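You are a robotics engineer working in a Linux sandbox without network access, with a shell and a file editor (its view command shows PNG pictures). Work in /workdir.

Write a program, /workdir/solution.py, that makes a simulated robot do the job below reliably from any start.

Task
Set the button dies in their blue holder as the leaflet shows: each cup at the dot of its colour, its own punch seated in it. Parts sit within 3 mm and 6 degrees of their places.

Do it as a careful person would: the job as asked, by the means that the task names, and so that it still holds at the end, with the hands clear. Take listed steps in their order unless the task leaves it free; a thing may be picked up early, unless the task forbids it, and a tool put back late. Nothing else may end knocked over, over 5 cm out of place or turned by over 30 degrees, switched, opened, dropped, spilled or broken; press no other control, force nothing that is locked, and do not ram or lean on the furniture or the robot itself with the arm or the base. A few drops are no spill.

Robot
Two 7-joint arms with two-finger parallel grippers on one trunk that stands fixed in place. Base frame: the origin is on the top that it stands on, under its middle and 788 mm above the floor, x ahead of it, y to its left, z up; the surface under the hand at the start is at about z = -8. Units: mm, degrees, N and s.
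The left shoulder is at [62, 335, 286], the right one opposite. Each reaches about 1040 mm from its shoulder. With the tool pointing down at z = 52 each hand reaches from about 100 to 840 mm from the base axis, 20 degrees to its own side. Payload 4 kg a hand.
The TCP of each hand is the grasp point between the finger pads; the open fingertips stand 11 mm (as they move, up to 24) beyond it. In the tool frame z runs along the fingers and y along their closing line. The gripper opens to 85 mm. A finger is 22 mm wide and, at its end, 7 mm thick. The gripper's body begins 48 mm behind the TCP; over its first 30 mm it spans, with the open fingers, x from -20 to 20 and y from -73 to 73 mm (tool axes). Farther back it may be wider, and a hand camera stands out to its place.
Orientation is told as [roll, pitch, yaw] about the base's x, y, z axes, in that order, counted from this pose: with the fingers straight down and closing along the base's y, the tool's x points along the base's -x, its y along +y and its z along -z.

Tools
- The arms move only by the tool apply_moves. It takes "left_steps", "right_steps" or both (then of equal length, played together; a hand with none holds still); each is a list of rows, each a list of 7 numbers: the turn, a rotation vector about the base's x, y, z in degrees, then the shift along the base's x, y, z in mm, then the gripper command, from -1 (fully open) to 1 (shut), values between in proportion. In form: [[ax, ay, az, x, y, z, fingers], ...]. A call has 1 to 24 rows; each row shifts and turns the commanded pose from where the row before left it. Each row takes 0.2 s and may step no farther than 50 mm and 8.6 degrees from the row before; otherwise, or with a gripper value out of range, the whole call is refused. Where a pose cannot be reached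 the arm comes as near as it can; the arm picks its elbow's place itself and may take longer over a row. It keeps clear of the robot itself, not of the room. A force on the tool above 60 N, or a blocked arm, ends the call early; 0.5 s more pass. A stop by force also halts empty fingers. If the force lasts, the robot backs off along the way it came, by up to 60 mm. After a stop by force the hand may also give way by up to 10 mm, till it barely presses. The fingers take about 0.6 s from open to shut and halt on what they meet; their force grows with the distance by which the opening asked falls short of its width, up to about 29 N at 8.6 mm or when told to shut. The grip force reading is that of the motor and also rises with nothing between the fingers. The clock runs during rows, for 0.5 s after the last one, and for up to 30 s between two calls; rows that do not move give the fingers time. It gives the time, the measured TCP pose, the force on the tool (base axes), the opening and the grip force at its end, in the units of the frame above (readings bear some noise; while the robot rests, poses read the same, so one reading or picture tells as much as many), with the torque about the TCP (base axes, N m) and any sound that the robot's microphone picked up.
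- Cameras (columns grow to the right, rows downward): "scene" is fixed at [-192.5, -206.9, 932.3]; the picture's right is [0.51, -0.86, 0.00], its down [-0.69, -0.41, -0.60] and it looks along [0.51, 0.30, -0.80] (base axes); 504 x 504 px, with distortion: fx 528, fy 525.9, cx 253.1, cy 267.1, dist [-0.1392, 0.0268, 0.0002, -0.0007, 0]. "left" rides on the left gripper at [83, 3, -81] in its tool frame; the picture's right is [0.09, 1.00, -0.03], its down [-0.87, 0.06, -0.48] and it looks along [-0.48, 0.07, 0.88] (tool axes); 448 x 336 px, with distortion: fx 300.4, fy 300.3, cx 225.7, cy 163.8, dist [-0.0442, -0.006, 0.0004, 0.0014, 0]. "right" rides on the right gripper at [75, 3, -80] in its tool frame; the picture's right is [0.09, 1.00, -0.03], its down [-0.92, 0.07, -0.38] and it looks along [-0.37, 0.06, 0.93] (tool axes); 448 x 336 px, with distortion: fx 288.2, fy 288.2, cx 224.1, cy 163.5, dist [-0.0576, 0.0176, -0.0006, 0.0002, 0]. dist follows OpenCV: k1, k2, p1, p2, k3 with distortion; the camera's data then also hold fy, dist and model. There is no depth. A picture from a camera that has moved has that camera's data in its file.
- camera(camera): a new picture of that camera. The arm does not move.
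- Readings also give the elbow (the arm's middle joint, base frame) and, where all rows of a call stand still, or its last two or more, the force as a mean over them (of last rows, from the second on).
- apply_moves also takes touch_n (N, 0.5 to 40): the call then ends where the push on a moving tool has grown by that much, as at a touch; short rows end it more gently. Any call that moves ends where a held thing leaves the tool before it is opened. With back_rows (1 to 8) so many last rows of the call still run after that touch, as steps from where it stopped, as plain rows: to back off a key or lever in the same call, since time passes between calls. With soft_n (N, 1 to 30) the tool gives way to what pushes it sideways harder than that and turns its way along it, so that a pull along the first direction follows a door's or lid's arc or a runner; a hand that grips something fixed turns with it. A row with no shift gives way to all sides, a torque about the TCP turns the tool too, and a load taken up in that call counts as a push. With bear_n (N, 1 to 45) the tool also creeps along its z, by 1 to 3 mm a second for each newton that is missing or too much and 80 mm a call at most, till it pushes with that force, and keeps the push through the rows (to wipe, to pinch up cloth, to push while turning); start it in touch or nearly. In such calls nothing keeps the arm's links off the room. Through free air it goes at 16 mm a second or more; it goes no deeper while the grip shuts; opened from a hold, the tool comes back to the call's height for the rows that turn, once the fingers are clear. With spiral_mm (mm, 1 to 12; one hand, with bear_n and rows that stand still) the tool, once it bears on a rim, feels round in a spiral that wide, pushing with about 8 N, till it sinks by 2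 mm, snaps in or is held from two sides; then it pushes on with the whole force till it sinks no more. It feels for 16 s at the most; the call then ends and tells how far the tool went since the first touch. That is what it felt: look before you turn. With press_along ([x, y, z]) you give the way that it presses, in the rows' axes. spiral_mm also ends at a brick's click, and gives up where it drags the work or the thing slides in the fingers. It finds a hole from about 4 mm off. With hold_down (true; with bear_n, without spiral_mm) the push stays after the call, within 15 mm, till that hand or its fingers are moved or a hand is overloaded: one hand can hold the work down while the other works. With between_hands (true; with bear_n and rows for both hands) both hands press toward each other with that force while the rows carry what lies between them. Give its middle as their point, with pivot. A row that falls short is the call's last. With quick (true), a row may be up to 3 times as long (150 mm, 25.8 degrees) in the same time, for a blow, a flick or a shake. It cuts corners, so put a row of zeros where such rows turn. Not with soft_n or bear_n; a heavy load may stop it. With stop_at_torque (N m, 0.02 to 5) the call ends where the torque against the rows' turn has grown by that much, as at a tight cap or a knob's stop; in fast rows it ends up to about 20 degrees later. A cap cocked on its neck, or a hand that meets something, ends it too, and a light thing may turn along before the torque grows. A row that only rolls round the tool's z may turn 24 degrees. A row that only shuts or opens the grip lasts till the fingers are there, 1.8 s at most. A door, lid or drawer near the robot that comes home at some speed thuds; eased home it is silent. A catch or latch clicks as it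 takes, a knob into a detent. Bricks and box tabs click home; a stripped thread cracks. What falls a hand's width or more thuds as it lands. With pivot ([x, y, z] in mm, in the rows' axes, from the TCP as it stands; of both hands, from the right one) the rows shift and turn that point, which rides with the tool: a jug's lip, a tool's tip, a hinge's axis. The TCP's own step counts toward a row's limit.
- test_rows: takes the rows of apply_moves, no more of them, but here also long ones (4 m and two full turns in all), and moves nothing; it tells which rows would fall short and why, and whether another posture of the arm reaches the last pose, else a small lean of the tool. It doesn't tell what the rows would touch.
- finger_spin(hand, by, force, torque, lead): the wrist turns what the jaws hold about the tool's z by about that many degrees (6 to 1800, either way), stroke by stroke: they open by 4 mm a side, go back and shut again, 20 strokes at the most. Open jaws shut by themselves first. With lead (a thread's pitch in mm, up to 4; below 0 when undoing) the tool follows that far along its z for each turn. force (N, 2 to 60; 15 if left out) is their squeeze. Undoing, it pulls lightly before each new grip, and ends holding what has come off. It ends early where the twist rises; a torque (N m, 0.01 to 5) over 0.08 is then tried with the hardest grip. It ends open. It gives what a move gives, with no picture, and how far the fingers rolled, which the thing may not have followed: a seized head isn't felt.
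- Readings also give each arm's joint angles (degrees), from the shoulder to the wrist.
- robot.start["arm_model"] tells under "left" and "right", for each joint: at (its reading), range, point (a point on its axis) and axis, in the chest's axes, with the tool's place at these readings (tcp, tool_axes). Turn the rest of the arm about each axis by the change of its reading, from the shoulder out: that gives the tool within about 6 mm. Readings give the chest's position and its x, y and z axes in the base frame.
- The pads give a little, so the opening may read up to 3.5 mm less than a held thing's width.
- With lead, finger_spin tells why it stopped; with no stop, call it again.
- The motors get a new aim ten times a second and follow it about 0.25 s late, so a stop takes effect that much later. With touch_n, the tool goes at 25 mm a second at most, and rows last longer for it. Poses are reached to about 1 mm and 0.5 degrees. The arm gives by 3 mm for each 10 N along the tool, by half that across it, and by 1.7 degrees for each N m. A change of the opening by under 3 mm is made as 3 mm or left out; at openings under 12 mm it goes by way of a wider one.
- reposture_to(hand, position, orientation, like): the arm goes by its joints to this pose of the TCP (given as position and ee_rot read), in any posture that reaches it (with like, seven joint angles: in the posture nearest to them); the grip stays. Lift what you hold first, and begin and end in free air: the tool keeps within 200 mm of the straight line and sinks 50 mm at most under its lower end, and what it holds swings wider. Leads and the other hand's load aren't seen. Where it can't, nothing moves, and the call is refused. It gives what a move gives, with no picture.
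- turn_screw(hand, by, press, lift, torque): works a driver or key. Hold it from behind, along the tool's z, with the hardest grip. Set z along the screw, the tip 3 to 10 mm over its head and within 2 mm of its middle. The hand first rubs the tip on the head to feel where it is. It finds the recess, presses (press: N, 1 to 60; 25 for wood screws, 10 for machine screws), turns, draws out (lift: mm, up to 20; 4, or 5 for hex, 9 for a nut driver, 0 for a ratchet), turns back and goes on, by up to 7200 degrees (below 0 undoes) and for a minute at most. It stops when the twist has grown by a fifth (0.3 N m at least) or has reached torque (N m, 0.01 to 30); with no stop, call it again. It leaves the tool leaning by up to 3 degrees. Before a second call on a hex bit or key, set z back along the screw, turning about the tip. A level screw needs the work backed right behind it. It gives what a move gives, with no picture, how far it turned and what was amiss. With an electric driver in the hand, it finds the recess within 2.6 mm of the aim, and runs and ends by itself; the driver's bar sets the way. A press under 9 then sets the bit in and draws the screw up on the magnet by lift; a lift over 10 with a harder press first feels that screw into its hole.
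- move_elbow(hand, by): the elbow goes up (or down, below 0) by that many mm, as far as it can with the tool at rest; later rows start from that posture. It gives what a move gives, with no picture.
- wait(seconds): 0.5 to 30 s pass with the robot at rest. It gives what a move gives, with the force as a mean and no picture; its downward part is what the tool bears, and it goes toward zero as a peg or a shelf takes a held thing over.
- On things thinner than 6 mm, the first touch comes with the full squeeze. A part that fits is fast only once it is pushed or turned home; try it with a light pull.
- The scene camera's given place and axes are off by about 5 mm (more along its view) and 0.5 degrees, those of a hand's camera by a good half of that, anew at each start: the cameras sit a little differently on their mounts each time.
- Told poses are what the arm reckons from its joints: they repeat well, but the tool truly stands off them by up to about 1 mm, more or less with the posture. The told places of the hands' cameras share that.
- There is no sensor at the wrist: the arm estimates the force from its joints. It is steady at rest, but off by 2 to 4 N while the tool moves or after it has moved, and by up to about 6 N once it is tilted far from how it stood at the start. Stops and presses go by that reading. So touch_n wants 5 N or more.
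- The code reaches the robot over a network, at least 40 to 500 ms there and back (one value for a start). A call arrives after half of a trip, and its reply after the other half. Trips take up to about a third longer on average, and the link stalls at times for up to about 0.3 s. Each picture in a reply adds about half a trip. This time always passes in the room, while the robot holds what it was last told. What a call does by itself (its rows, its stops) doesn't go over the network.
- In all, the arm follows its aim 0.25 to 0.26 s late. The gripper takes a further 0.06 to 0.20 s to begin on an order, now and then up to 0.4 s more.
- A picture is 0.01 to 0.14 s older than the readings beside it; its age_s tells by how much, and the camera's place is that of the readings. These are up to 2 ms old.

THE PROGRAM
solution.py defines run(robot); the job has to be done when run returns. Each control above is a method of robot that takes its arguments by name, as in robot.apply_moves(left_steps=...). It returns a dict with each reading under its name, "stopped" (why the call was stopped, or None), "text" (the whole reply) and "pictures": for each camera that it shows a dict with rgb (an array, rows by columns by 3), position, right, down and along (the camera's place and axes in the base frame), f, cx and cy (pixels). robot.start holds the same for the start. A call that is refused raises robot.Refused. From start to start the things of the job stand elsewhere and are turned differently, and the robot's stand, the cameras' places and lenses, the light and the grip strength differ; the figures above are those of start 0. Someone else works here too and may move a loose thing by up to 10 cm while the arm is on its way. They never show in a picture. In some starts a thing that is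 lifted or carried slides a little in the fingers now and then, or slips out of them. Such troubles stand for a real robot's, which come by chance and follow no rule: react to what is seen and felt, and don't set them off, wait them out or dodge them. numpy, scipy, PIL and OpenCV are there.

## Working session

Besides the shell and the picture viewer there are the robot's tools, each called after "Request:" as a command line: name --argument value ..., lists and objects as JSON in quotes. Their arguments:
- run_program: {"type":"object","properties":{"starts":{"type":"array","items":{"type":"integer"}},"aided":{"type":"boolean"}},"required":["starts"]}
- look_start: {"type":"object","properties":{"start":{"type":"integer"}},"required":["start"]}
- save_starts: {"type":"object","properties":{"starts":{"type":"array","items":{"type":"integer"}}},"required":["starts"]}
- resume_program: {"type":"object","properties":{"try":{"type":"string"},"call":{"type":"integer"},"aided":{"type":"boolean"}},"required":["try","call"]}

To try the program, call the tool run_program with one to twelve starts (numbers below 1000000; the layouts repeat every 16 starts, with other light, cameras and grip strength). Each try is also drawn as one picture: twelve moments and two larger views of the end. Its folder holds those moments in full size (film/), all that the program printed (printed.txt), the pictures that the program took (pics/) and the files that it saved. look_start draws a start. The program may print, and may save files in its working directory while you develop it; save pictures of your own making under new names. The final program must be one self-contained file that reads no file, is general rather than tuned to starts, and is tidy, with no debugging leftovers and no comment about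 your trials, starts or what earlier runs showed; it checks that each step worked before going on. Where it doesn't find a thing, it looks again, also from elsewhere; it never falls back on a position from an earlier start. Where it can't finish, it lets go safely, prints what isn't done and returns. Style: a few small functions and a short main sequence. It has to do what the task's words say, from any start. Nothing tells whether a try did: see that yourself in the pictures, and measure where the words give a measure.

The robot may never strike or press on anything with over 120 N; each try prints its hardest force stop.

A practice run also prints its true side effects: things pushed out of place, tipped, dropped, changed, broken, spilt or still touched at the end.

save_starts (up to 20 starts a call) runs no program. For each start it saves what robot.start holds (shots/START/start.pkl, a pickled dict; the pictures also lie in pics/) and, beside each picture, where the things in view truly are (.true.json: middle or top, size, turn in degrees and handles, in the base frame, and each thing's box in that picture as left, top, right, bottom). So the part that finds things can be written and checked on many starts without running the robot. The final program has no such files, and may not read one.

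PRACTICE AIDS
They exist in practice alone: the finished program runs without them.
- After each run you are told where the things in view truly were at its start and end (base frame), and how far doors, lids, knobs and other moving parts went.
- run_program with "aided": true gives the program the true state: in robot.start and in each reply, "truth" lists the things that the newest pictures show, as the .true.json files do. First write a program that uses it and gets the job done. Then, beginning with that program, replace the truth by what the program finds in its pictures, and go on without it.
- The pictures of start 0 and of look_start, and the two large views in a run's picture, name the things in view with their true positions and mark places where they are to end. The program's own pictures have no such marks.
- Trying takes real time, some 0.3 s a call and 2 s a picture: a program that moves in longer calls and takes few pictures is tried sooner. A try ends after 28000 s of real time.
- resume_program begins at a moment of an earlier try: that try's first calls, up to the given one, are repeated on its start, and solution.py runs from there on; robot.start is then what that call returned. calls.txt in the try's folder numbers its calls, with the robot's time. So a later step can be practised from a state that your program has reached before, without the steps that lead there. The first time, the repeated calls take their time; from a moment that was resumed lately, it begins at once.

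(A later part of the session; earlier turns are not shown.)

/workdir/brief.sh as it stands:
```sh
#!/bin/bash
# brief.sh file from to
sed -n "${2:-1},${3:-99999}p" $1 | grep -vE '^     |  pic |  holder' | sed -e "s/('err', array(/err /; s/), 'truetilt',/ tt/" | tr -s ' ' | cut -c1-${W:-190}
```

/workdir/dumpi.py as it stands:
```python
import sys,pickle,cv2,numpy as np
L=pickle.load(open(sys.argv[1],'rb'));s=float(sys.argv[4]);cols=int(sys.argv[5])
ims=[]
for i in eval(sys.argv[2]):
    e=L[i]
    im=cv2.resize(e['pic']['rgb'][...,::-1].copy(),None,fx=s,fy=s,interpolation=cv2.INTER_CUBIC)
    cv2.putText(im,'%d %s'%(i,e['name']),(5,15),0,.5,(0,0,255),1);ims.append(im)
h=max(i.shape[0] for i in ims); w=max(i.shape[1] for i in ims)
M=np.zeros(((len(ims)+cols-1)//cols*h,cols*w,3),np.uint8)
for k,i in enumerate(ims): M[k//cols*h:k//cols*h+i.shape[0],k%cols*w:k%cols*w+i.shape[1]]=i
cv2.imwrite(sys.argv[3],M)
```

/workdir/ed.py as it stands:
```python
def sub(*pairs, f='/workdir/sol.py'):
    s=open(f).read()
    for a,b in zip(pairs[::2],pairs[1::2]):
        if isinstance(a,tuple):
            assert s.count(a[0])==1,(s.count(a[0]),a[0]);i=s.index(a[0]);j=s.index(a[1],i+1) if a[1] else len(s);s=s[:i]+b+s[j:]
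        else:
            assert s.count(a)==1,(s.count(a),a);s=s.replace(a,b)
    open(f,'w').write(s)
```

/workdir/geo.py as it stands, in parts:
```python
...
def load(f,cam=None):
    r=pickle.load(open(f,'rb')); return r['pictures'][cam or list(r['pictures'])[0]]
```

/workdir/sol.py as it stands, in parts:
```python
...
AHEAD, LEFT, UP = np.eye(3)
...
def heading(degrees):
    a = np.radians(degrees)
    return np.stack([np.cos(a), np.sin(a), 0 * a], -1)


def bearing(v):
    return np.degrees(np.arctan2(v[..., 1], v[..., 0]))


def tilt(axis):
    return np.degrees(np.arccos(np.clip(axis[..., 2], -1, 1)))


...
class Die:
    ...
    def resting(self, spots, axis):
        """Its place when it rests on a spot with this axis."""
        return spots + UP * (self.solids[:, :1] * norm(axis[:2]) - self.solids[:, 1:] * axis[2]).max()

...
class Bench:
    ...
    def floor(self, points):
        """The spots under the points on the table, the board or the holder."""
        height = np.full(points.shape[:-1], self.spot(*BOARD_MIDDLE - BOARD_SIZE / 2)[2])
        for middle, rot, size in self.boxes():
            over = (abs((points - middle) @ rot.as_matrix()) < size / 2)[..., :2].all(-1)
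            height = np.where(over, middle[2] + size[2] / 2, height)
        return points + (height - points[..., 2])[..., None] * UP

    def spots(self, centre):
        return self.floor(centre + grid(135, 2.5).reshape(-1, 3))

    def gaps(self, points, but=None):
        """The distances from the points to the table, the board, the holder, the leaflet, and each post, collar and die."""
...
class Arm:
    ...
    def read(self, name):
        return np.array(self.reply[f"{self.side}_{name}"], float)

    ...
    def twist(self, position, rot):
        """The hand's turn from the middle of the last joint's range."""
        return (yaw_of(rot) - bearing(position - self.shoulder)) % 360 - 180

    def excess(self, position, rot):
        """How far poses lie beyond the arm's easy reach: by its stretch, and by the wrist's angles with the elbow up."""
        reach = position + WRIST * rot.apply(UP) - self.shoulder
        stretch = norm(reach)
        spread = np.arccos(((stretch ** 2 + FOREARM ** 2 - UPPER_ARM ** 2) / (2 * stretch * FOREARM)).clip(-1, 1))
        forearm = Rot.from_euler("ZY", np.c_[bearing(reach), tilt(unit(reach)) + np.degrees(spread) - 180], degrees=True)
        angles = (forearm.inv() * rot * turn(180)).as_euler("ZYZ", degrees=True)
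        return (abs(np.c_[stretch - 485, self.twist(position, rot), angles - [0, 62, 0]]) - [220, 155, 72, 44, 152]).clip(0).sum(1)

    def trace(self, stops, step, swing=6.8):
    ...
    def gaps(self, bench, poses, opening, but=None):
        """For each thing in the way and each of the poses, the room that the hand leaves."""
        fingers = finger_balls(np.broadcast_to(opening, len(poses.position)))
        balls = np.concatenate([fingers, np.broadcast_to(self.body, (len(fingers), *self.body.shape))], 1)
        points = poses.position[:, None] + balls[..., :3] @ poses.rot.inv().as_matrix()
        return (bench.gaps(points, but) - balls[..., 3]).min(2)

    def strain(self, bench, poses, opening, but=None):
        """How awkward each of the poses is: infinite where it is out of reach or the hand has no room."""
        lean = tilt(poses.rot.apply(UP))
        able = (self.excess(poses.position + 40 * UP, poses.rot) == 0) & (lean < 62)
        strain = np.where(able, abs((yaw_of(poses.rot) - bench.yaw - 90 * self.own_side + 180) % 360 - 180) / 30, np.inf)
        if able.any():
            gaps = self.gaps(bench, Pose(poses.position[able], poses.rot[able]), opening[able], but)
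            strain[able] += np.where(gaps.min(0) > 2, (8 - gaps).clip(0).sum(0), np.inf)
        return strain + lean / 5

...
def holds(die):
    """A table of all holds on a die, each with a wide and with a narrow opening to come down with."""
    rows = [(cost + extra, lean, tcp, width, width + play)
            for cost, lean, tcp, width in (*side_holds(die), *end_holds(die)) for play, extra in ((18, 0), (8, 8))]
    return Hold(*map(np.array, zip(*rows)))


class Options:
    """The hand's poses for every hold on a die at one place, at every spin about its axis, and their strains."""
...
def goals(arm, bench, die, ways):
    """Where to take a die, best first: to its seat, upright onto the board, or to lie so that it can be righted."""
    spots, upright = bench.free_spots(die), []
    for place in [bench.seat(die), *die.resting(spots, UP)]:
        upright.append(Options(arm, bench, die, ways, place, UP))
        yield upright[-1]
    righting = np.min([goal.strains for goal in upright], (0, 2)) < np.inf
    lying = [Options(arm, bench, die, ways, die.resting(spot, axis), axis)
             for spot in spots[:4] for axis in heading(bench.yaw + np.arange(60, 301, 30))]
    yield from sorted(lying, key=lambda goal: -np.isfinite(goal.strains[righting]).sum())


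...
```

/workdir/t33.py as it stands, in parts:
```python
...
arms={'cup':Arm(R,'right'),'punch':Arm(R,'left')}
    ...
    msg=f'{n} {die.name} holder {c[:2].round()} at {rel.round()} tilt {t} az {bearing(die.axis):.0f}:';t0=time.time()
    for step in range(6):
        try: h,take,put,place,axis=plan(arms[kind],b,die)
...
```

```bash
cd /workdir && python - <<'E'
from ed import sub
sub('for spot in spots[:4] for axis','for spot in spots[::2] for axis')
s=open('t33.py').read()
s=s[:s.index('    for step in range(6)')]+'''    ways=holds(die);a=arms[kind];o=Options(a,b,die,ways,die.place,die.axis)
    g=a.gaps(b,o.poses,np.repeat(ways.opening,24),die);ex=a.excess(o.poses.position+40*UP,o.poses.rot)
    print(msg,die.place)
    for ok in (ex==0,ex>=0):
        m=np.where(ok&(tilt(o.poses.rot.apply(UP))<62),g.min(0),-99);i=m.argmax();print('  ',m[i],g[:,i].argmin(),len(b.collars),ways.lean[i//24],ways.tcp[i//24],ex[i],o.poses.rot[int(i)].as_euler('xyz',degrees=True))
'''
open('t35.py','w').write(s)
E
for n in 28 34 70 116; do python t35.py $n 1; done; python t33.py 126 1
```

```text
28 red cup holder [307.  97.] at [-83. 273. -11.] tilt 90 az -104: [193.7  359.08  28.7 ]
   -2.805552947728893 9 3 [ -0. -75.  -0.] [-20.26   0.   -14.21] 0.0 [  -0.     15.   -104.11]
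   8.499999962615052 1 3 [ -0. -90.  -0.] [-20.8   0.  -33.3] 41.619397910292946 [   0.     -0.   -104.11]
34 blue cup holder [230.  96.] at [-95. 249.  -6.] tilt 90 az 103: [163.03 353.35  33.95]
   -0.1503044525478181 7 1 [  0. 105.   0.] [ 15.26   0.   -22.39] 0.0 [-15.5   14.48 -80.57]
   6.600961827093261 1 1 [ 0. 90.  0.] [ 20.8   0.  -33.3] 47.15399858511826 [-30.    0.  -76.6]
70 yellow cup holder [264.  77.] at [ -4. 248. -10.] tilt 90 az -5: [279.18 325.1   30.1 ]
   -0.7559882656917694 7 5 [ -0. -90.  -0.] [-20.8   0.  -18.3] 0.0 [15.   -0.   -5.39]
   0.8028855901905771 7 5 [ -0. -75.  -0.] [-20.26   0.   -14.21] 98.79096120702539 [-15.5   14.48  -9.36]
116 red cup holder [246.  96.] at [ -1. 153. -11.] tilt 90 az -172: [215.56 246.26  28.7 ]
   -0.1905578594861197 2 4 [ -0. -90.  -0.] [-20.8   0.  -33.3] 0.0 [  15.     -0.   -172.22]
   3.4999999316703594 1 4 [90.  0.  0.] [  0.  -15.8 -17. ] 5.131275463278399 [ 0.   -0.   97.78]
126 red punch holder [231. 105.] at [-67. 120.  -9.] tilt 127 az 81: [14/45 lay80] [0/0 lay50] [0/0 lay50] [0/0 lay50] [0/0 lay50] [0/0 lay50] LOOP 126s
```

```bash
cd /workdir && python - <<'E'
from ed import sub
sub('''        return (abs(np.c_[stretch - 485, self.twist(position, rot), angles - [0, 62, 0]]) - [220, 155, 72, 44, 152]).clip(0).sum(1)
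''','''        offsets = np.c_[stretch - 485, self.twist(position, rot), angles - [0, 62, 0]]
        return (abs(offsets) - [220, 153, 70, 42, 150]).clip(0) @ [1, 1, 2, 3, 1.5]
''',
('''        lean = tilt(poses.rot.apply(UP))''','''        strain = np.where(able'''),
'''        lean, excess = tilt(poses.rot.apply(UP)), self.excess(poses.position + 40 * UP, poses.rot)
        able = (excess < 15) & (lean < 62)
''','return strain + lean / 5','return strain + excess + lean / 5')
s=open('t33.py').read()
s=s[:s.index('    for step in range(6)')]+'''    ways=holds(die);a=arms[kind];die.axis=heading(np.array(50.));die.place=die.resting(b.floor(die.place),die.axis)
    st=Options(a,b,die,ways,die.place,die.axis)
    print(sorted(set(ways.lean[st.strains.min(1)<1e9,1])))
    for g in list(goals(a,b,die,ways))[:24]:
        print(g.place.round(),tilt(g.axis),bearing(g.axis).round(),np.array(sorted(set(ways.lean[g.strains.min(1)<1e9,1]))).astype(int))
'''
open('t36.py','w').write(s)
E
python t36.py 126 1 | cut -c1-200
```

```text
[np.float64(-105.0), np.float64(-90.0), np.float64(55.0), np.float64(90.0), np.float64(105.0)]
[254. 207.  72.] 0.0 0.0 [-60 -55 -50 -45 -40 -35 -30 -25 -20 -15 -10  -5   0   5  10  15  20  25  30  35  40]
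[187. 235.  39.] 0.0 0.0 [-50 -45 -40 -35 -30 -25 -20 -15 -10]
[180. 195.  39.] 0.0 0.0 [-60 -55 -50 -45 -40 -35 -30 -25 -20 -15 -10  10  15  20  25]
[173. 156.  39.] 0.0 0.0 [-60 -55 -50 -45 -40 -35 -30 -25 -20 -15 -10  -5   5  10  15  20  25  30]
[166. 117.  39.] 0.0 0.0 [-50 -45 -40 -35 -30 -25 -20 -15 -10  -5   0   5  10  15  20  25  30  35]
[158.  77.  39.] 0.0 0.0 [-50 -45 -40 -35 -30 -25 -20 -15 -10  -5   0   5  10  15  20  25  30  35  40]
[151.  38.  39.] 0.0 0.0 [-50 -45 -40 -35 -30 -25 -20 -15 -10  -5   0   5  10  15  20  25  30  35  40  45]
[144.  -1.  39.] 0.0 0.0 [-50 -45 -40 -35 -30 -25 -20 -15 -10  -5   0   5  10  15  20  25  30  35  40  45  50  55]
[137. -41.  39.] 0.0 0.0 [-50 -45 -40 -35 -30 -25 -20 -15 -10  -5   0   5  10  15  20  25  30  35  40  45  50  55]
[173. 156.  29.] 90.0 -100.0 [-90 -75   0  45  50  55  60  75  90]
[158.  77.  29.] 90.0 -100.0 [-90 -75   0  45  50  55  60  75  90]
[144.  -1.  29.] 90.0 -100.0 [-105  -90  -75    0   45   50   55   60   75   90  105]
[187. 235.  29.] 90.0 50.0 [-90  55  90]
[187. 235.  29.] 90.0 -100.0 [-90 -75   0  50  55  60  75  90]
[187. 235.  29.] 90.0 80.0 [-120 -105  -90   90  105]
[187. 235.  29.] 90.0 110.0 [-105  105]
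[187. 235.  29.] 90.0 140.0 [-120 -105]
[187. 235.  29.] 90.0 170.0 [-120 -105  105]
[187. 235.  29.] 90.0 -160.0 [-120 -105  -90    0   90  105]
[187. 235.  29.] 90.0 -130.0 [-105  -90  -75    0   75   90  105]
[187. 235.  29.] 90.0 -70.0 [ 0 75]
[173. 156.  29.] 90.0 50.0 [-105  -90   90  105]
[173. 156.  29.] 90.0 80.0 [-135 -120 -105    0  105]
[173. 156.  29.] 90.0 110.0 [-105  -90    0]
```

```bash
cd /workdir && (for n in 28 34 116; do python t33.py $n 1; done & python t33.py 126 1; wait); cat sol.py dev.py drop.py > solution.py
```

```text
28 red cup holder [307.  97.] at [-83. 273. -11.] tilt 90 az -104: FAIL 1s
34 blue cup holder [230.  96.] at [-95. 249.  -6.] tilt 90 az 103: FAIL 2s
126 red punch holder [231. 105.] at [-67. 120.  -9.] tilt 127 az 81: [40/0 lay-100] [45/45 stand] [0/0 seat] 30s
116 red cup holder [246.  96.] at [ -1. 153. -11.] tilt 90 az -172: [0/0 lay-49] [30/60 seat] 30s
```

Request:
run_program --starts '[20,21,12,10]' --aided true

```text
start 20: the program ran to its end; ended at 1722 s after 611 calls; force stops 0; side effects: none; picture: runs/014_start20/film.png
truly, at the start (base frame, mm): red cup die middle [323.0, 345.0, 40.0], turned -139.0 degrees; red punch die middle [259.0, -106.0, 39.0], turned 58.0 degrees; yellow cup die middle [211.0, 262.0, 40.0], turned 111.0 degrees; yellow punch die middle [373.0, -84.0, 39.0], turned 31.0 degrees; green cup die middle [268.0, 304.0, 40.0], turned -13.0 degrees; green punch die middle [379.0, -154.0, 39.0], turned 153.0 degrees; blue cup die middle [203.0, 333.0, 40.0], turned -16.0 degrees; blue punch die middle [323.0, -156.0, 39.0], turned -22.0 degrees; black cup die middle [331.0, 271.0, 40.0], turned -54.0 degrees; black punch die middle [258.0, -207.0, 39.0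], turned 6.0 degrees; starch bottle trigger middle [602.0, -26.0, 175.0], turned to -0.0 degrees (shut 0.0, open 20.0); die holder middle [297.0, 77.0, 32.0], turned -84.0 degrees; green work board middle [292.0, 76.0, 16.0], turned -84.0 degrees; iron heat dial middle [403.0, 500.0, 74.0], turned to 0.0 degrees (shut 0.0, open 270.0); die set leaflet middle [504.0, 209.0, 128.0], turned -84.0 degrees; starch bottle middle [628.0, -42.0, 108.0], turned -31.0 degrees
truly, at the end (base frame, mm): red cup die middle [290.0, 183.0, 45.0], turned -138.0 degrees; red punch die middle [289.0, 183.0, 74.0], turned 58.0 degrees; yellow cup die middle [296.0, 134.0, 45.0], turned 111.0 degrees; yellow punch die middle [296.0, 134.0, 74.0], turned 48.0 degrees; green cup die middle [301.0, 83.0, 45.0], turned -13.0 degrees; green punch die middle [499.0, -139.0, 14.0], turned 163.0 degrees; blue cup die middle [306.0, 30.0, 45.0], turned 91.0 degrees; blue punch die middle [306.0, 30.0, 74.0], turned 62.0 degrees; black cup die middle [312.0, -25.0, 45.0], turned -54.0 degrees; black punch die middle [312.0, -26.0, 74.0], turned 14.0 degrees; thread spool middle [457.0, -250.0, 21.0], turned -86.0 degrees; starch bottle trigger middle [602.0, -26.0, 175.0], turned to -0.0 degrees (shut 0.0, open 20.0); starch bottle middle [628.0, -42.0, 108.0], turned -31.0 degrees; bobbin winder middle [574.0, -316.0, 38.0], turned -84.0 degrees; thread spool middle [426.0, -360.0, 21.0], turned -76.0 degrees; spare bobbin middle [310.0, -308.0, 1.0], turned -71.0 degrees
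truly, parts that move: starch bottle trigger turns from 0 (shut) to 20 (open) degrees: -0 at the start, -0 to -0 on the way, -0 at the end; iron heat dial turns from 0 (shut) to 270 (open) degrees: 0 at the start, 0 to 0 on the way, 0 at the end; sewing box right lid turns from 0 (shut) to 115 (open) degrees: -0 at the start, -0 to -0 on the way, -0 at the end; bobbin winder start key slides from 0 (shut) to 2 (open) mm: -0 at the start, -0 to -0 on the way, -0 at the end
he fingers
yellow punch: the arm does not reach it
yellow punch: the arm does not reach it
yellow punch: the arm does not reach it
yellow punch: the arm does not reach it
DROP black punch
black punch: it slipped out of the fingers
DROP green punch
green punch: it slipped out of the fingers
green punch: the fingers cannot get at it
green punch: the fingers cannot get at it
green punch: the fingers cannot get at it
green punch: the fingers cannot get at it
green punch: the fingers cannot get at it
green punch: the fingers cannot get at it
Traceback (most recent call last):
SystemExit: time cap

 cpu 684

start 21: the program ran to its end; ended at 911 s after 353 calls; force stops 0; side effects: none; picture: runs/014_start21/film.png
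truly, at the start (base frame, mm): red cup die middle [294.0, 306.0, 41.0], turned -82.0 degrees; red punch die middle [367.0, -132.0, 41.0], turned -4.0 degrees; yellow cup die middle [188.0, 222.0, 41.0], turned 128.0 degrees; yellow punch die middle [257.0, -147.0, 41.0], turned 50.0 degrees; green cup die middle [178.0, 290.0, 41.0], turned 128.0 degrees; green punch die middle [359.0, -193.0, 41.0], turned 135.0 degrees; blue cup die middle [242.0, 264.0, 41.0], turned 50.0 degrees; blue punch die middle [316.0, -175.0, 41.0], turned -30.0 degrees; black cup die middle [304.0, 234.0, 41.0], turned -82.0 degrees; black punch die middle [239.0, -229.0, 41.0], turned -9.0 degrees; iron heat dial middle [350.0, 468.0, 77.0], turned to 0.0 degrees (shut 0.0, open 270.0); iron plug middle [612.0, 565.0, 108.0], turned -82.0 degrees; starch bottle trigger middle [625.0, -64.0, 179.0], turned to -0.0 degrees (shut 0.0, open 20.0); die holder middle [277.0, 44.0, 34.0], turned -82.0 degrees; iron middle [335.0, 466.0, 74.0], turned 8.0 degrees; die set leaflet middle [460.0, 181.0, 131.0], turned -82.0 degrees
truly, at the end (base frame, mm): red cup die middle [267.0, 148.0, 47.0], turned -49.0 degrees; red punch die middle [267.0, 148.0, 74.0], turned -4.0 degrees; yellow cup die middle [274.0, 100.0, 47.0], turned 128.0 degrees; yellow punch die middle [274.0, 100.0, 74.0], turned -39.0 degrees; green cup die middle [281.0, 51.0, 47.0], turned -157.0 degrees; green punch die middle [359.0, -193.0, 41.0], turned 135.0 degrees; blue cup die middle [288.0, 0.0, 47.0], turned 50.0 degrees; blue punch die middle [288.0, -1.0, 74.0], turned -30.0 degrees; black cup die middle [295.0, -55.0, 47.0], turned -82.0 degrees; black punch die middle [295.0, -55.0, 74.0], turned 4.0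 degrees; sewing machine start key middle [434.0, -588.0, 176.0], slid to -0.0 (shut 0.0, open 2.0); presser foot lever middle [459.0, -540.0, 184.0], turned to 48.0 degrees (shut 0.0, open 50.0); sewing machine needle bar middle [454.0, -590.0, 158.0], slid to 0.0 (shut 0.0, open 24.0); iron heat dial middle [350.0, 468.0, 77.0], turned to 0.0 degrees (shut 0.0, open 270.0); sewing machine middle [497.0, -702.0, 158.0], turned -82.0 degrees; iron middle [335.0, 466.0, 74.0], turned 8.0 degrees
truly, parts that move: iron heat dial turns from 0 (shut) to 270 (open) degrees: 0 at the start, 0 to 0 on the way, 0 at the end; starch bottle trigger turns from 0 (shut) to 20 (open) degrees: -0 at the start, -0 to -0 on the way, -0 at the end; sewing box right lid turns from 0 (shut) to 115 (open) degrees: -0 at the start, -0 to -0 on the way, -0 at the end; sewing machine start key slides from 0 (shut) to 2 (open) mm: -0 at the start, -0 to -0 on the way, -0 at the end; presser foot lever turns from 0 (shut) to 50 (open) degrees: 48 at the start, 48 to 48 on the way, 48 at the end; sewing machine needle bar slides from 0 (shut) to 24 (open) mm: 0 at the start, 0 to 0 on the way, 0 at the end
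DROP red cup
red cup: it slipped out of the fingers
DROP yellow punch
yellow punch: the arm does not reach its place
DROP black punch
black punch: it slipped out of the fingers
Not seated: green cup, green punch
 cpu 257

start 12: the program ran to its end; ended at 1593 s after 519 calls; force stops 0; side effects: none; picture: runs/014_start12/film.png
truly, at the start (base frame, mm): red cup die middle [181.0, 267.0, 33.0], turned -159.0 degrees; red punch die middle [323.0, -113.0, 34.0], turned -156.0 degrees; yellow cup die middle [340.0, 301.0, 33.0], turned 45.0 degrees; yellow punch die middle [224.0, -108.0, 34.0], turned -157.0 degrees; green cup die middle [199.0, 316.0, 34.0], turned -159.0 degrees; green punch die middle [274.0, -157.0, 34.0], turned 166.0 degrees; blue cup die middle [258.0, 282.0, 34.0], turned 38.0 degrees; blue punch die middle [313.0, -183.0, 34.0], turned 178.0 degrees; black cup die middle [315.0, 244.0, 34.0], turned -65.0 degrees; black punch die middle [219.0, -178.0, 34.0], turned 150.0 degrees; die set leaflet middle [463.0, 173.0, 124.0], turned -90.0 degrees; die holder middle [264.0, 62.0, 27.0], turned -90.0 degrees; iron heat dial middle [392.0, 472.0, 71.0], turned to 0.0 degrees (shut 0.0, open 270.0); green work board middle [259.0, 62.0, 12.0], turned -90.0 degrees; iron middle [377.0, 472.0, 67.0], turned 0.0 degrees; starch bottle middle [576.0, -124.0, 104.0], turned -78.0 degrees
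truly, at the end (base frame, mm): red cup die middle [268.0, 165.0, 40.0], turned 90.0 degrees; red punch die middle [268.0, 165.0, 67.0], turned -156.0 degrees; yellow cup die middle [268.0, 117.0, 40.0], turned 0.0 degrees; yellow punch die middle [268.0, 117.0, 67.0], turned -157.0 degrees; green cup die middle [268.0, 68.0, 40.0], turned -164.0 degrees; green punch die middle [274.0, -157.0, 34.0], turned 166.0 degrees; blue cup die middle [269.0, 16.0, 40.0], turned 38.0 degrees; blue punch die middle [269.0, 16.0, 67.0], turned 153.0 degrees; black cup die middle [269.0, -37.0, 40.0], turned -128.0 degrees; black punch die middle [269.0, -37.0, 67.0], turned 150.0 degrees; presser foot lever middle [367.0, -541.0, 178.0], turned to 48.0 degrees (shut 0.0, open 50.0); sewing machine needle bar middle [356.0, -591.0, 151.0], slid to 0.0 (shut 0.0, open 24.0); sewing machine middle [383.0, -708.0, 152.0], turned -90.0 degrees; iron heat dial middle [392.0, 472.0, 71.0], turned to 0.0 degrees (shut 0.0, open 270.0); sewing machine stitch dial middle [300.0, -843.0, 147.0], turned to 0.0 degrees (shut 0.0, open 120.0); iron middle [377.0, 472.0, 67.0], turned 0.0 degrees
truly, parts that move: iron heat dial turns from 0 (shut) to 270 (open) degrees: 0 at the start, 0 to 0 on the way, 0 at the end; sewing box right lid turns from 0 (shut) to 115 (open) degrees: -0 at the start, -0 to -0 on the way, -0 at the end; starch bottle trigger turns from 0 (shut) to 20 (open) degrees: -0 at the start, -0 to -0 on the way, -0 at the end; presser foot lever turns from 0 (shut) to 50 (open) degrees: 48 at the start, 48 to 48 on the way, 48 at the end; sewing machine needle bar slides from 0 (shut) to 24 (open) mm: 0 at the start, 0 to 0 on the way, 0 at the end; sewing machine stitch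 dial turns from 0 (shut) to 120 (open) degrees: 0 at the start, 0 to 0 on the way, 0 at the end
DROP red cup
red cup: it slipped out of the fingers
red cup: the fingers cannot get at it
red cup: the fingers cannot get at it
red cup: the arm does not reach its place
red cup: the arm does not reach its place
green cup: it slipped out of the fingers
DROP black cup
black cup: it slipped out of the fingers
DROP blue punch
blue punch: it slipped out of the fingers
Not seated: green cup, green punch
 cpu 690

start 10: the program ran to its end; ended at 1719 s after 554 calls; force stops 0; side effects: none; picture: runs/014_start10/film.png
truly, at the start (base frame, mm): red cup die middle [433.0, 227.0, 32.0], turned 47.0 degrees; red punch die middle [239.0, -173.0, 33.0], turned 104.0 degrees; yellow cup die middle [287.0, 198.0, 33.0], turned -100.0 degrees; yellow punch die middle [354.0, -184.0, 33.0], turned -38.0 degrees; green cup die middle [351.0, 221.0, 33.0], turned 3.0 degrees; green punch die middle [280.0, -227.0, 33.0], turned -24.0 degrees; blue cup die middle [299.0, 264.0, 33.0], turned -64.0 degrees; blue punch die middle [340.0, -237.0, 33.0], turned -168.0 degrees; black cup die middle [400.0, 175.0, 33.0], turned -100.0 degrees; black punch die middle [198.0, -233.0, 33.0], turned -6.0 degrees; sewing box right lid middle [680.0, 668.0, 96.0], turned to -0.0 degrees (shut 0.0, open 115.0); coat button middle [413.0, 612.0, -2.0], turned -112.0 degrees; coat button middle [418.0, 642.0, -2.0], turned -113.0 degrees; button dish middle [400.0, 630.0, 4.0], turned 170.0 degrees; iron heat dial middle [516.0, 387.0, 70.0], turned to 0.0 degrees (shut 0.0, open 270.0); coat button middle [382.0, 617.0, -2.0], turned -88.0 degrees
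truly, at the end (base frame, mm): red cup die middle [340.0, 105.0, 39.0], turned 47.0 degrees; red punch die middle [340.0, 105.0, 66.0], turned 34.0 degrees; yellow cup die middle [332.0, 59.0, 39.0], turned -131.0 degrees; yellow punch die middle [409.0, -109.0, 25.0], turned 171.0 degrees; green cup die middle [324.0, 10.0, 39.0], turned 3.0 degrees; green punch die middle [324.0, 10.0, 66.0], turned 83.0 degrees; blue cup die middle [316.0, -40.0, 39.0], turned -64.0 degrees; blue punch die middle [340.0, -237.0, 33.0], turned -168.0 degrees; black cup die middle [307.0, -93.0, 39.0], turned -92.0 degrees; black punch die middle [306.0, -94.0, 66.0], turned -2.0 degrees; die holder middle [319.0, 5.0, 26.0], turned -100.0 degrees; green work board middle [314.0, 6.0, 11.0], turned -100.0 degrees; die set leaflet middle [536.0, 80.0, 124.0], turned -99.0 degrees; presser foot lever middle [316.0, -607.0, 177.0], turned to 48.0 degrees (shut 0.0, open 50.0); sewing machine needle bar middle [296.0, -654.0, 151.0], slid to 0.0 (shut 0.0, open 24.0); starch bottle trigger middle [631.0, -196.0, 171.0], turned to -0.0 degrees (shut 0.0, open 20.0)
truly, parts that move: sewing box right lid turns from 0 (shut) to 115 (open) degrees: -0 at the start, -0 to -0 on the way, -0 at the end; iron heat dial turns from 0 (shut) to 270 (open) degrees: 0 at the start, 0 to 0 on the way, 0 at the end; bobbin winder start key slides from 0 (shut) to 2 (open) mm: -0 at the start, -0 to -0 on the way, -0 at the end; bobbin winder spindle turns from 0 (shut) to 360 (open) degrees: -0 at the start, -0 to -0 on the way, -0 at the end; presser foot lever turns from 0 (shut) to 50 (open) degrees: 48 at the start, 48 to 48 on the way, 48 at the end; sewing machine needle bar slides from 0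 (shut) to 24 (open) mm: 0 at the start, 0 to 0 on the way, 0 at the end; starch bottle trigger turns from 0 (shut) to 20 (open) degrees: -0 at the start, -0 to -0 on the way, -0 at the end
black cup: it does not come up
DROP red cup
red cup: it slipped out of the fingers
red cup: it slipped out of the fingers
red cup: the arm does not reach its place
red cup: the arm does not reach its place
DROP red punch
red punch: it slipped out of the fingers
DROP green punch
green punch: it slipped out of the fingers
green punch: the arm does not reach its place
DROP yellow punch
yellow punch: it slipped out of the fingers
Traceback (most recent call last):
SystemExit: time cap

 cpu 611
```

```bash
cd /workdir; for s in 21 12; do echo "--- $s"; ./brief.sh runs/014_start$s/out.txt | grep -E 'green cup' | tail -16 | cut -c1-175; done
```

```text
--- 21
== green cup cpu 35
 PLAN green cup lean [0. 0. 0.] [0. 0. 7.4] w 29.9 47.9 take [ 0. 0. -157.1] put [ 0. 0. -82.1] goal [280.8 50.6 65.1] [0. 0. 1.] SEAT
 NOTE green cup 1 ok 0.39 rival 0.21 green punch [178.8 290. 59.6] tilt 0 az 0 offseat [-102. 239.3 -5.4] err [ 0.8, -0. , 1.5] tt 0)
INSERT green cup slid 1.0 high 0.4
 NOTE green cup 1 ok seated 0.29 rival 0.23 blue cup [280.9 51. 65.1] tilt 0 az 0 offseat [0. 0.4 0. ] err [-0.1, 0. , 0.9] tt 0)
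 NOTE green cup 3 NO 0.27 rival 0.29 blue cup [280.5 50.7 65.9] tilt 0 az 0 offseat [-0.1 0.1 0.9] err [-0.5, -0.3, 1.8] tt 0)
== green cup cpu 90
 NOTE green cup 3 ok seated 0.29 rival 0.27 blue cup [280.8 50.8 64.8] tilt 0 az 0 offseat [ 0. 0.1 -0.3] err [-0.2, -0.2, 0.7] tt 0)
 NOTE green cup 3 ok seated 0.30 rival 0.21 blue cup [280.8 50.6 65.1] tilt 0 az 0 offseat [ 0. -0.1 -0. ] err [-0.2, -0.4, 0.9] tt 0)
 NOTE green cup 3 NO 0.28 rival 0.30 blue cup [280.7 50.8 65.1] tilt 0 az 0 offseat [-0.1 0.1 -0. ] err [-0.3, -0.2, 0.9] tt 0)
== green cup cpu 127
 NOTE green cup 3 ok seated 0.29 rival 0.27 blue cup [280.6 50.9 65.1] tilt 0 az 0 offseat [-0.1 0.1 0.1] err [-0.4, -0.1, 1. ] tt 0)
 NOTE green cup 3 ok seated 0.30 rival 0.22 blue cup [280.6 50.7 64.8] tilt 0 az 0 offseat [-0.1 -0.1 -0.3] err [-0.4, -0.3, 0.6] tt 0)
 NOTE green cup 3 NO 0.28 rival 0.30 blue cup [280.7 50.9 66.3] tilt 0 az 0 offseat [0. 0.2 1.2] err [-0.3, -0.1, 2.2] tt 0)
 NOTE green punch 3 ok 0.42 rival 0.30 green cup [ 359.5 -192.3 44.9] tilt 0 az 0 offseat [ 78.6 -243.6 -33.6] err [0.5, 0.7, 0.6] tt 0)
Not seated: green cup, green punch
--- 12
 NOTE green cup 3 ok 0.36 rival 0.20 yellow cup [198.9 315.2 50.8] tilt 0 az 0 offseat [-69.7 247.9 -6.8] err [-0.1, 0.2, -0.2] tt 0)
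 PLAN green cup lean [0. 0. 0.] [0. 0. 7.4] w 29.8 47.8 take [ 0. 0. -74.7] put [ 0. 0. -89.7] goal [268.6 67.3 57.6] [0. 0. 1.] SEAT
 NOTE green cup 1 ok 0.38 rival 0.21 yellow cup [199. 314.7 50.8] tilt 0 az 0 offseat [-69.6 247.4 -6.8] err [-0. , -0.3, -0.2] tt 0)
INSERT green cup slid -0.5 high -1.2
 NOTE green cup 1 ok seated 0.35 rival 0.23 green punch [268.6 68.4 57.6] tilt 0 az 0 offseat [0. 0.4 0. ] err [0.6, 0.4, 0.6] tt 0)
 NOTE black cup 3 NO 0.18 rival 0.35 green cup [268. 72.4 54.4] tilt 19 az 52 offseat [ -1.3 109.9 -3.2] err [ 66.6, -42. , 7.3] tt 47)
 NOTE black cup 3 NO 0.18 rival 0.35 green cup [268.1 72.4 54.3] tilt 19 az 52 offseat [ -1.3 109.8 -3.4] err [ 66.6, -42.1, 7.2] tt 47)
 NOTE green cup 3 ok seated 0.27 rival 0.26 blue cup [268.5 68.3 57.9] tilt 0 az 0 offseat [-0.1 0.2 0.2] err [0.5, 0.3, 0.8] tt 0)
 NOTE green cup 3 NO 0.28 rival 0.29 blue cup [268.6 68.3 57.5] tilt 0 az 0 offseat [-0.1 0.2 -0.1] err [0.6, 0.3, 0.5] tt 0)
== green cup cpu 583
 NOTE green cup 3 ok seated 0.29 rival 0.27 blue cup [268.7 68.4 57.4] tilt 0 az 0 offseat [ 0. 0.2 -0.3] err [0.7, 0.4, 0.3] tt 0)
 NOTE green cup 3 ok seated 0.31 rival 0.28 blue cup [268.4 68.4 57.3] tilt 0 az 0 offseat [-0.3 0.2 -0.4] err [0.4, 0.4, 0.2] tt 0)
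 NOTE green cup 3 NO 0.27 rival 0.28 blue cup [268.5 68.2 57.5] tilt 0 az 0 offseat [-0.1 0.1 -0.1] err [0.5, 0.2, 0.5] tt 0)
 NOTE yellow cup 3 ok seated 0.34 rival 0.20 green cup [268.3 117.7 57.1] tilt 0 az 0 offseat [-0.2 0.2 -0.5] err [0.3, 0.7, 0.1] tt 0)
 NOTE green punch 3 ok 0.47 rival 0.31 green cup [ 272.5 -157.4 37.3] tilt 0 az 0 offseat [ 4.7 -224.5 -33.4] err [-1.5, -0.4, 0. ] tt 0)
Not seated: green cup, green punch
```

```bash
cd /workdir && for s in 20 21 12 10; do echo "--- $s"; grep -B3 -E "does not reach|not come up" runs/014_start$s/out.txt | grep -v '^--' | sed -E 's/F \[[^]]*\] //' | tr -s ' ' | cut -c1-230 | head -12; done
```

```text
--- 20
 PLAN yellow punch lean [ 0. 35. 0.] [14.1 0. 5.5] w 26.9 44.9 take [ 0. -55.5 36.2] put [ 0. 35. 81.1] goal [294.6 134.4 77.5] [0. 0. 1.] SEAT
 l t 920.7 13 [201.2 -82.8 84.5] [ -9.6 -47.2 49. ] o 44.8 J [ 88 55 -10 84 41 83 16] ['left hand out of reach, approached as far as the arm can: row 12 (row 12: the arm would meet the other arm; short by 4.0']
 SHORT [195.4 -89.5 80.5] [201.2 -82.8 84.5]
yellow punch: the arm does not reach it
 PLAN yellow punch lean [ 0. 40. 0.] [15.2 0. 26.8] w 11.7 29.7 take [ 0. -51.1 36. ] put [-0. 40. 66.1] goal [295.2 134.7 77.5] [0. 0. 1.] SEAT
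 l t 983.0 13 [185. -92.9 89.4] [ -7.3 -44.5 46.9] o 30.1 J [94 53 -1 82 33 79 23] ['left hand out of reach, approached as far as the arm can: row 12 (row 12: the arm would meet the other arm; short by 4.0']
 SHORT [ 180.3 -100.4 84.6] [185. -92.9 89.4]
yellow punch: the arm does not reach it
 PLAN yellow punch lean [ -0. -40. -0.] [-15.2 0. 4.7] w 26.9 44.9 take [ -0. 50.6 -144. ] put [ 0. -40. 81.1] goal [294.8 134.6 77.5] [0. 0. 1.] SEAT
 l t 1047.1 19 [198.9 -85.2 86.7] [ -3.6 49.2 -148.6] o 45.1 J [ 103 56 14 83 26 76 -138] ['left hand out of reach, approached as far as the arm can: row 19 (row 19: the arm would meet the other arm; short by 2.0']
 SHORT [198.8 -86.9 85.4] [198.9 -85.2 86.7]
yellow punch: the arm does not reach it
--- 21
 l t 619.5 18 [217.4 16.7 140.7] [-10.1 25.7 95.4] o 11.6 J [ 69 10 6 144 13 -2 5] ['left hand out of reach, approached as far as the arm can: row 13 (row 13: joint 4 at its end (1 is at the shoulder); sho']
DROP yellow punch
 l t 620.5 1 [217.7 16.8 140.3] [-10.1 25.6 95.4] o 11.6 J [ 69 10 6 144 13 -2 5] 
yellow punch: the arm does not reach its place
--- 12
 r t 509.7 24 [211.2 257.5 98.7] [ 24.2 29.2 -126.4] o 22.4 J [ 87 50 -10 82 56 57 -82] ['right hand out of reach, approached as far as the arm can: row 5 (row 5: the arm would meet the other arm; short by 2.0 ']
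 r t 511.9 8 [208.3 118.7 98.9] [ 24.1 29.2 -126. ] o 22.4 J [ 90 38 -6 112 64 46 -100] 
 SHORT [184.8 -34.8 98.6] [208.3 118.7 98.9]
red cup: the arm does not reach its place
 r t 629.5 24 [183.2 186.8 67.9] [ 39.8 27.9 -130.6] o 22.4 J [ 84 62 -29 78 66 86 -98] ["right hand out of reach, approached as far as the arm can: row 7 (row 7: the arm would meet the robot's body; short by 1"]
 r t 631.2 5 [180.1 107. 68.1] [ 39.8 27.9 -130.6] o 22.4 J [ 83 56 -29 96 65 81 -109] 
 SHORT [186. 42.6 68.6] [180.1 107. 68.1]
red cup: the arm does not reach its place
--- 10
 r t 199.8 7 {'touch_n': 8} [400.2 175. 58.7] [ -0.1 -0.1 -99.3] o 56.9 J [56 54 0 67 0 58 25] 
 r t 201.7 1 [400.2 174.9 58.8] [ -0.1 -0.1 -99.2] o 37.7 J [56 54 0 67 0 58 25] 
 r t 203.8 4 {'touch_n': 15} [400.3 175.2 78.6] [ 0. 0. -99.2] o 9.1 J [56 52 0 66 0 61 25] stopped in row 4 (right hand): the held thing left the tool; the commanded pose is now the measured one 
black cup: it does not come up
 r t 581.7 1 [289.4 170.4 78.5] [ -0.2 -29. -112.7] o 22.3 J [ 65 70 1 34 0 104 2] 
 r t 586.4 19 [274.6 167.7 78.8] [ 28.1 21.2 -152.9] o 22.3 J [ 66 60 -36 73 60 85 -94] ['right hand out of reach, approached as far as the arm can: row 10 (row 10: the arm would meet the other arm; short by 1.']
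 SHORT [256.4 136.3 78.2] [274.6 167.7 78.8]
red cup: the arm does not reach its place
 r t 799.5 24 [256.8 108. 98.2] [ 0.7 49.7 156.2] o 22.3 J [ 100 53 14 87 36 68 -135] 
 r t 800.6 5 [259.5 120.2 98.4] [ 0.3 50. 155.8] o 22.3 J [ 99 54 14 84 35 69 -134] ['right hand out of reach, approached as far as the arm can: row 1 (row 1: the arm would meet the other arm; short by 7.0 ']
 SHORT [325.3 111.9 98.2] [259.5 120.2 98.4]
red cup: the arm does not reach its place
```

```bash
cd /workdir && ./brief.sh runs/014_start12/out.txt | grep -A24 'DROP red cup' | cut -c1-190; echo; ./brief.sh runs/014_start10/out.txt | grep -A14 'DROP yellow punch' | cut -c1-190; python - <<'E'
import json,glob,numpy as np
from scipy.spatial.transform import Rotation as R
for s in list(range(20)):
    t=json.load(open(glob.glob(f'/workdir/shots/{s}/pics/*scene*.true.json')[0]))
    t=t['things'] if isinstance(t,dict) else t
    T={k['name']:k for k in t}
    if 'die holder' in T and 'die set leaflet' in T:
        h=T['die holder'];y=[v for k,v in h.items() if 'yaw' in k or 'turn' in k][0]
        print(s,R.from_euler('z',-y-90,degrees=True).apply(np.array(T['die set leaflet']['centre'])-h['centre']).round(),T['die set leaflet']['size'],end='; ')
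print()
for p,r in (([201.2,-82.8,84.5],[-9.6,-47.2,49.]),([185,-92.9,89.4],[-7.3,-44.5,46.9]),([198.9,-85.2,86.7],[-3.6,49.2,-148.6]),([211.2,257.5,98.7],[24.2,29.2,-126.4]),([183.2,186.8,67.9],[39.8,27.9,-130.6]),([274.6,167.7,78.8],[28.1,21.2,-152.9]),([259.5,120.2,98.4],[.3,50,155.8])):
    print(p+310*R.from_euler('xyz',r,degrees=True).apply([0,0,1]))
E
n=$(grep -n "check_holder" runs/014_start21/out.txt | head -1 | sed -E 's/.*pic ([0-9]+).*/\1/'); python dumpi.py runs/014_start21/log.pkl "range($n,$n+3)" v/a.png 1.3 3
```

```text
DROP red cup
red cup: it slipped out of the fingers
 collars [[315.0, 316.0, 33.0], [200.0, 248.0, 34.0]]
 NOTE red cup 3 ok 0.30 rival 0.29 red punch [231.7 269.7 16.2] tilt 178 az -146 offseat [-36.4 105. -41.5] err [0.2, 0. , 0.2] tt 180)
 NOTE red cup 3 ok 0.28 rival 0.25 red punch [232.6 270. 14.8] tilt 178 az 2 offseat [-35.5 105.3 -42.9] err [ 0.1, 0. , -1.2] tt 180)
red cup: the fingers cannot get at it
 collars [[200.0, 248.0, 33.0], [314.0, 316.0, 34.0]]
 NOTE red cup 3 NO 0.25 rival 0.26 red punch [232.8 269.7 15.7] tilt 177 az -63 offseat [-35.3 104.7 -41.9] err [ 0.5, 0.4, -0.2] tt 180)
 NOTE red cup 3 NO 0.22 rival 0.21 black cup [ 97.6 387.7 -6.1] tilt 62 az 89 offseat [-170.5 222.8 -63.7] err [-134.7, 102.8, -47.2] tt 180)
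 NOTE red cup 3 NO 0.21 rival 0.36 yellow cup [338. 301.1 53.2] tilt 25 az -173 offseat [ 70. 136.1 -4.5] err [113.3, 32. , 4.8] tt 180)
 NOTE red cup 3 NO 0.21 rival 0.36 yellow cup [337.8 301. 52.8] tilt 29 az -171 offseat [ 69.8 136. -4.8] err [113.9, 32.2, 4.9] tt 180)
 NOTE red cup 3 NO 0.21 rival 0.36 yellow cup [337.6 300.9 53.1] tilt 26 az -165 offseat [ 69.5 135.9 -4.5] err [112.7, 32.8, 4.8] tt 180)
 NOTE red cup 3 NO 0.21 rival 0.21 black cup [102.1 387.1 -4.9] tilt 62 az 89 offseat [-166. 222.1 -62.6] err [-130.2, 102.1, -46. ] tt 180)
 NOTE red cup 3 NO 0.20 rival 0.24 red punch [232.5 270.3 34.6] tilt 0 az 0 offseat [-35.6 105.3 -23.1] err [ 0.5, 0.3, -15.5] tt 180)
 NOTE red cup 3 NO 0.20 rival 0.20 green cup [337. 235.3 13.2] tilt 142 az -32 offseat [ 68.9 70.3 -44.5] err [ 96. , -29.2, -6.5] tt 180)
 NOTE red cup 3 NO 0.20 rival 0.20 green cup [337.4 235.1 12.9] tilt 141 az -31 offseat [ 69.3 70.1 -44.8] err [ 96.3, -29.4, -6.9] tt 180)
 NOTE red cup 3 NO 0.20 rival 0.24 red punch [231.3 270.6 36.8] tilt 18 az 171 offseat [-36.8 105.6 -20.9] err [ 4.7, -0.3, -12.4] tt 180)
 NOTE red cup 3 NO 0.19 rival 0.24 red punch [230.9 270.4 37.7] tilt 20 az 178 offseat [-37.2 105.4 -19.9] err [ 4.8, 0.2, -11.3] tt 180)
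 NOTE red cup 3 NO 0.19 rival 0.24 green punch [343.4 303.7 45.1] tilt 136 az 29 offseat [ 75.3 138.7 -12.6] err [101.1, 28. , 24.4] tt 180)
 NOTE red cup 3 NO 0.19 rival 0.24 red punch [233.8 269.9 37.2] tilt 20 az -11 offseat [-34.2 104.9 -20.5] err [ -4. , 1. , -11.8] tt 180)
 NOTE red cup 3 NO 0.19 rival 0.16 red punch [359.3 309.1 26.6] tilt 137 az 32 offseat [ 91.2 144.1 -31. ] err [117.4, 33. , 6. ] tt 180)
 NOTE red cup 3 NO 0.18 rival 0.25 black punch [196.7 245.5 -1.8] tilt 175 az -139 offseat [-71.4 80.5 -59.5] err [-34.1, -23.5, -17.9] tt 180)
 collars [[200.0, 248.0, 33.0], [314.0, 316.0, 33.0]]
 NOTE red cup 3 ok 0.22 rival 0.21 red punch [233.9 271. 15. ] tilt 175 az 30 offseat [-34.1 106.3 -42.7] err [ 0.7, 0.3, -1.1] tt 180)
 NOTE red cup 3 ok 0.27 rival 0.25 red punch [232.3 270. 14.9] tilt 180 az -59 offseat [-35.6 105.4 -42.7] err [ 0.3, 0.1, -1. ] tt 180)

DROP yellow punch
yellow punch: it slipped out of the fingers
 collars [[413.0, 245.0, 32.0], [300.0, 264.0, 32.0], [351.0, 220.0, 32.0], [288.0, 196.0, 33.0], [400.0, 173.0, 33.0]]
 NOTE yellow punch 3 NO 0.29 rival 0.38 red cup [407.2 182.8 19.2] tilt 133 az 47 offseat [ 74.3 124.6 -51.2] err [ -3.4, 290. , -3.6] tt 90)
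 NOTE yellow punch 3 NO 0.29 rival 0.38 red cup [408.4 183.9 17.7] tilt 131 az 51 offseat [ 75.4 125.8 -52.7] err [ -2.2, 291. , -5.2] tt 90)
 NOTE yellow punch 3 NO 0.28 rival 0.37 red punch [407.1 181.6 19.5] tilt 40 az -132 offseat [ 74.2 123.4 -50.9] err [ -0.5, 292.1, -8. ] tt 90)
 NOTE yellow punch 3 NO 0.28 rival 0.28 yellow cup [335.2 58.5 44.1] tilt 167 az -0 offseat [ 2.2 0.4 -26.4] err [-74.6, 167.5, 22.2] tt 90)
 NOTE yellow punch 3 NO 0.26 rival 0.28 yellow cup [285.2 200.7 27.1] tilt 142 az 117 offseat [-47.7 142.5 -43.3] err [-122.9, 307.9, 4.7] tt 90)
 NOTE yellow punch 3 NO 0.24 rival 0.26 yellow cup [282.8 200.5 25.9] tilt 134 az 146 offseat [-50.2 142.4 -44.5] err [-124.3, 308.2, 3.2] tt 90)
 NOTE yellow punch 3 NO 0.24 rival 0.26 yellow cup [282.8 200.3 26.3] tilt 134 az 146 offseat [-50.2 142.2 -44.1] err [-124.2, 308. , 3.6] tt 90)
 NOTE yellow punch 3 NO 0.24 rival 0.26 yellow cup [403.2 178. 26.2] tilt 135 az 50 offseat [ 70.2 119.9 -44.3] err [ -7.3, 285.2, 3.5] tt 90)
 NOTE yellow punch 3 NO 0.24 rival 0.26 red punch [284.7 204. 22.8] tilt 40 az -66 offseat [-48.3 145.9 -47.6] err [-125.2, 314.9, -4.7] tt 90)
 NOTE yellow punch 3 NO 0.24 rival 0.25 yellow cup [290.3 193.8 37.8] tilt 40 az -42 offseat [-42.7 135.7 -32.7] err [-120.3, 304.3, 10.2] tt 90)
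 NOTE yellow punch 3 NO 0.24 rival 0.23 yellow cup [290. 194.2 37.3] tilt 39 az -42 offseat [-42.9 136. -33.1] err [-120.5, 304.6, 9.7] tt 90)
 NOTE yellow punch 3 NO 0.23 rival 0.26 yellow cup [400.1 178.2 27.5] tilt 142 az 78 offseat [ 67.1 120.1 -42.9] err [ -9.3, 285.2, 5.1] tt 90)
0 [201. 109.  98.] [420.0, 193.0, 265.0]; 1 [199. 111.  98.] [420.0, 193.0, 265.0]; 2 [218. 112.  96.] [420.0, 193.0, 265.0]; 3 [219. 110.  96.] [420.0, 193.0, 265.0]; 4 [220. 110.  96.] [420.0, 193.0, 265.0]; 5 [200. 110.  97.] [420.0, 193.0, 265.0]; 6 [199. 112.  98.] [420.0, 193.0, 265.0]; 7 [200. 111.  97.] [420.0, 193.0, 265.0]; 8 [199. 111.  97.] [420.0, 193.0, 265.0]; 12 [199. 111.  97.] [420.0, 193.0, 265.0]; 14 [200. 110.  98.] [420.0, 193.0, 265.0]; 15 [221. 108.  97.] [420.0, 193.0, 265.0]; 17 [199. 111.  98.] [420.0, 193.0, 265.0]; 18 [218. 112.  96.] [420.0, 193.0, 265.0]; 
[  15.0477949  -218.14230483  292.17719436]
[   8.97925781 -223.35089775  308.71543857]
[   9.13527615 -223.83768898  288.86068058]
[ 27.05753073 221.87762375 345.52503382]
[-39.99133855 231.31809347 278.38459742]
[120.05141132 252.63459125 333.75264059]
[ 43.56372584 219.02514354 297.66142754]
```

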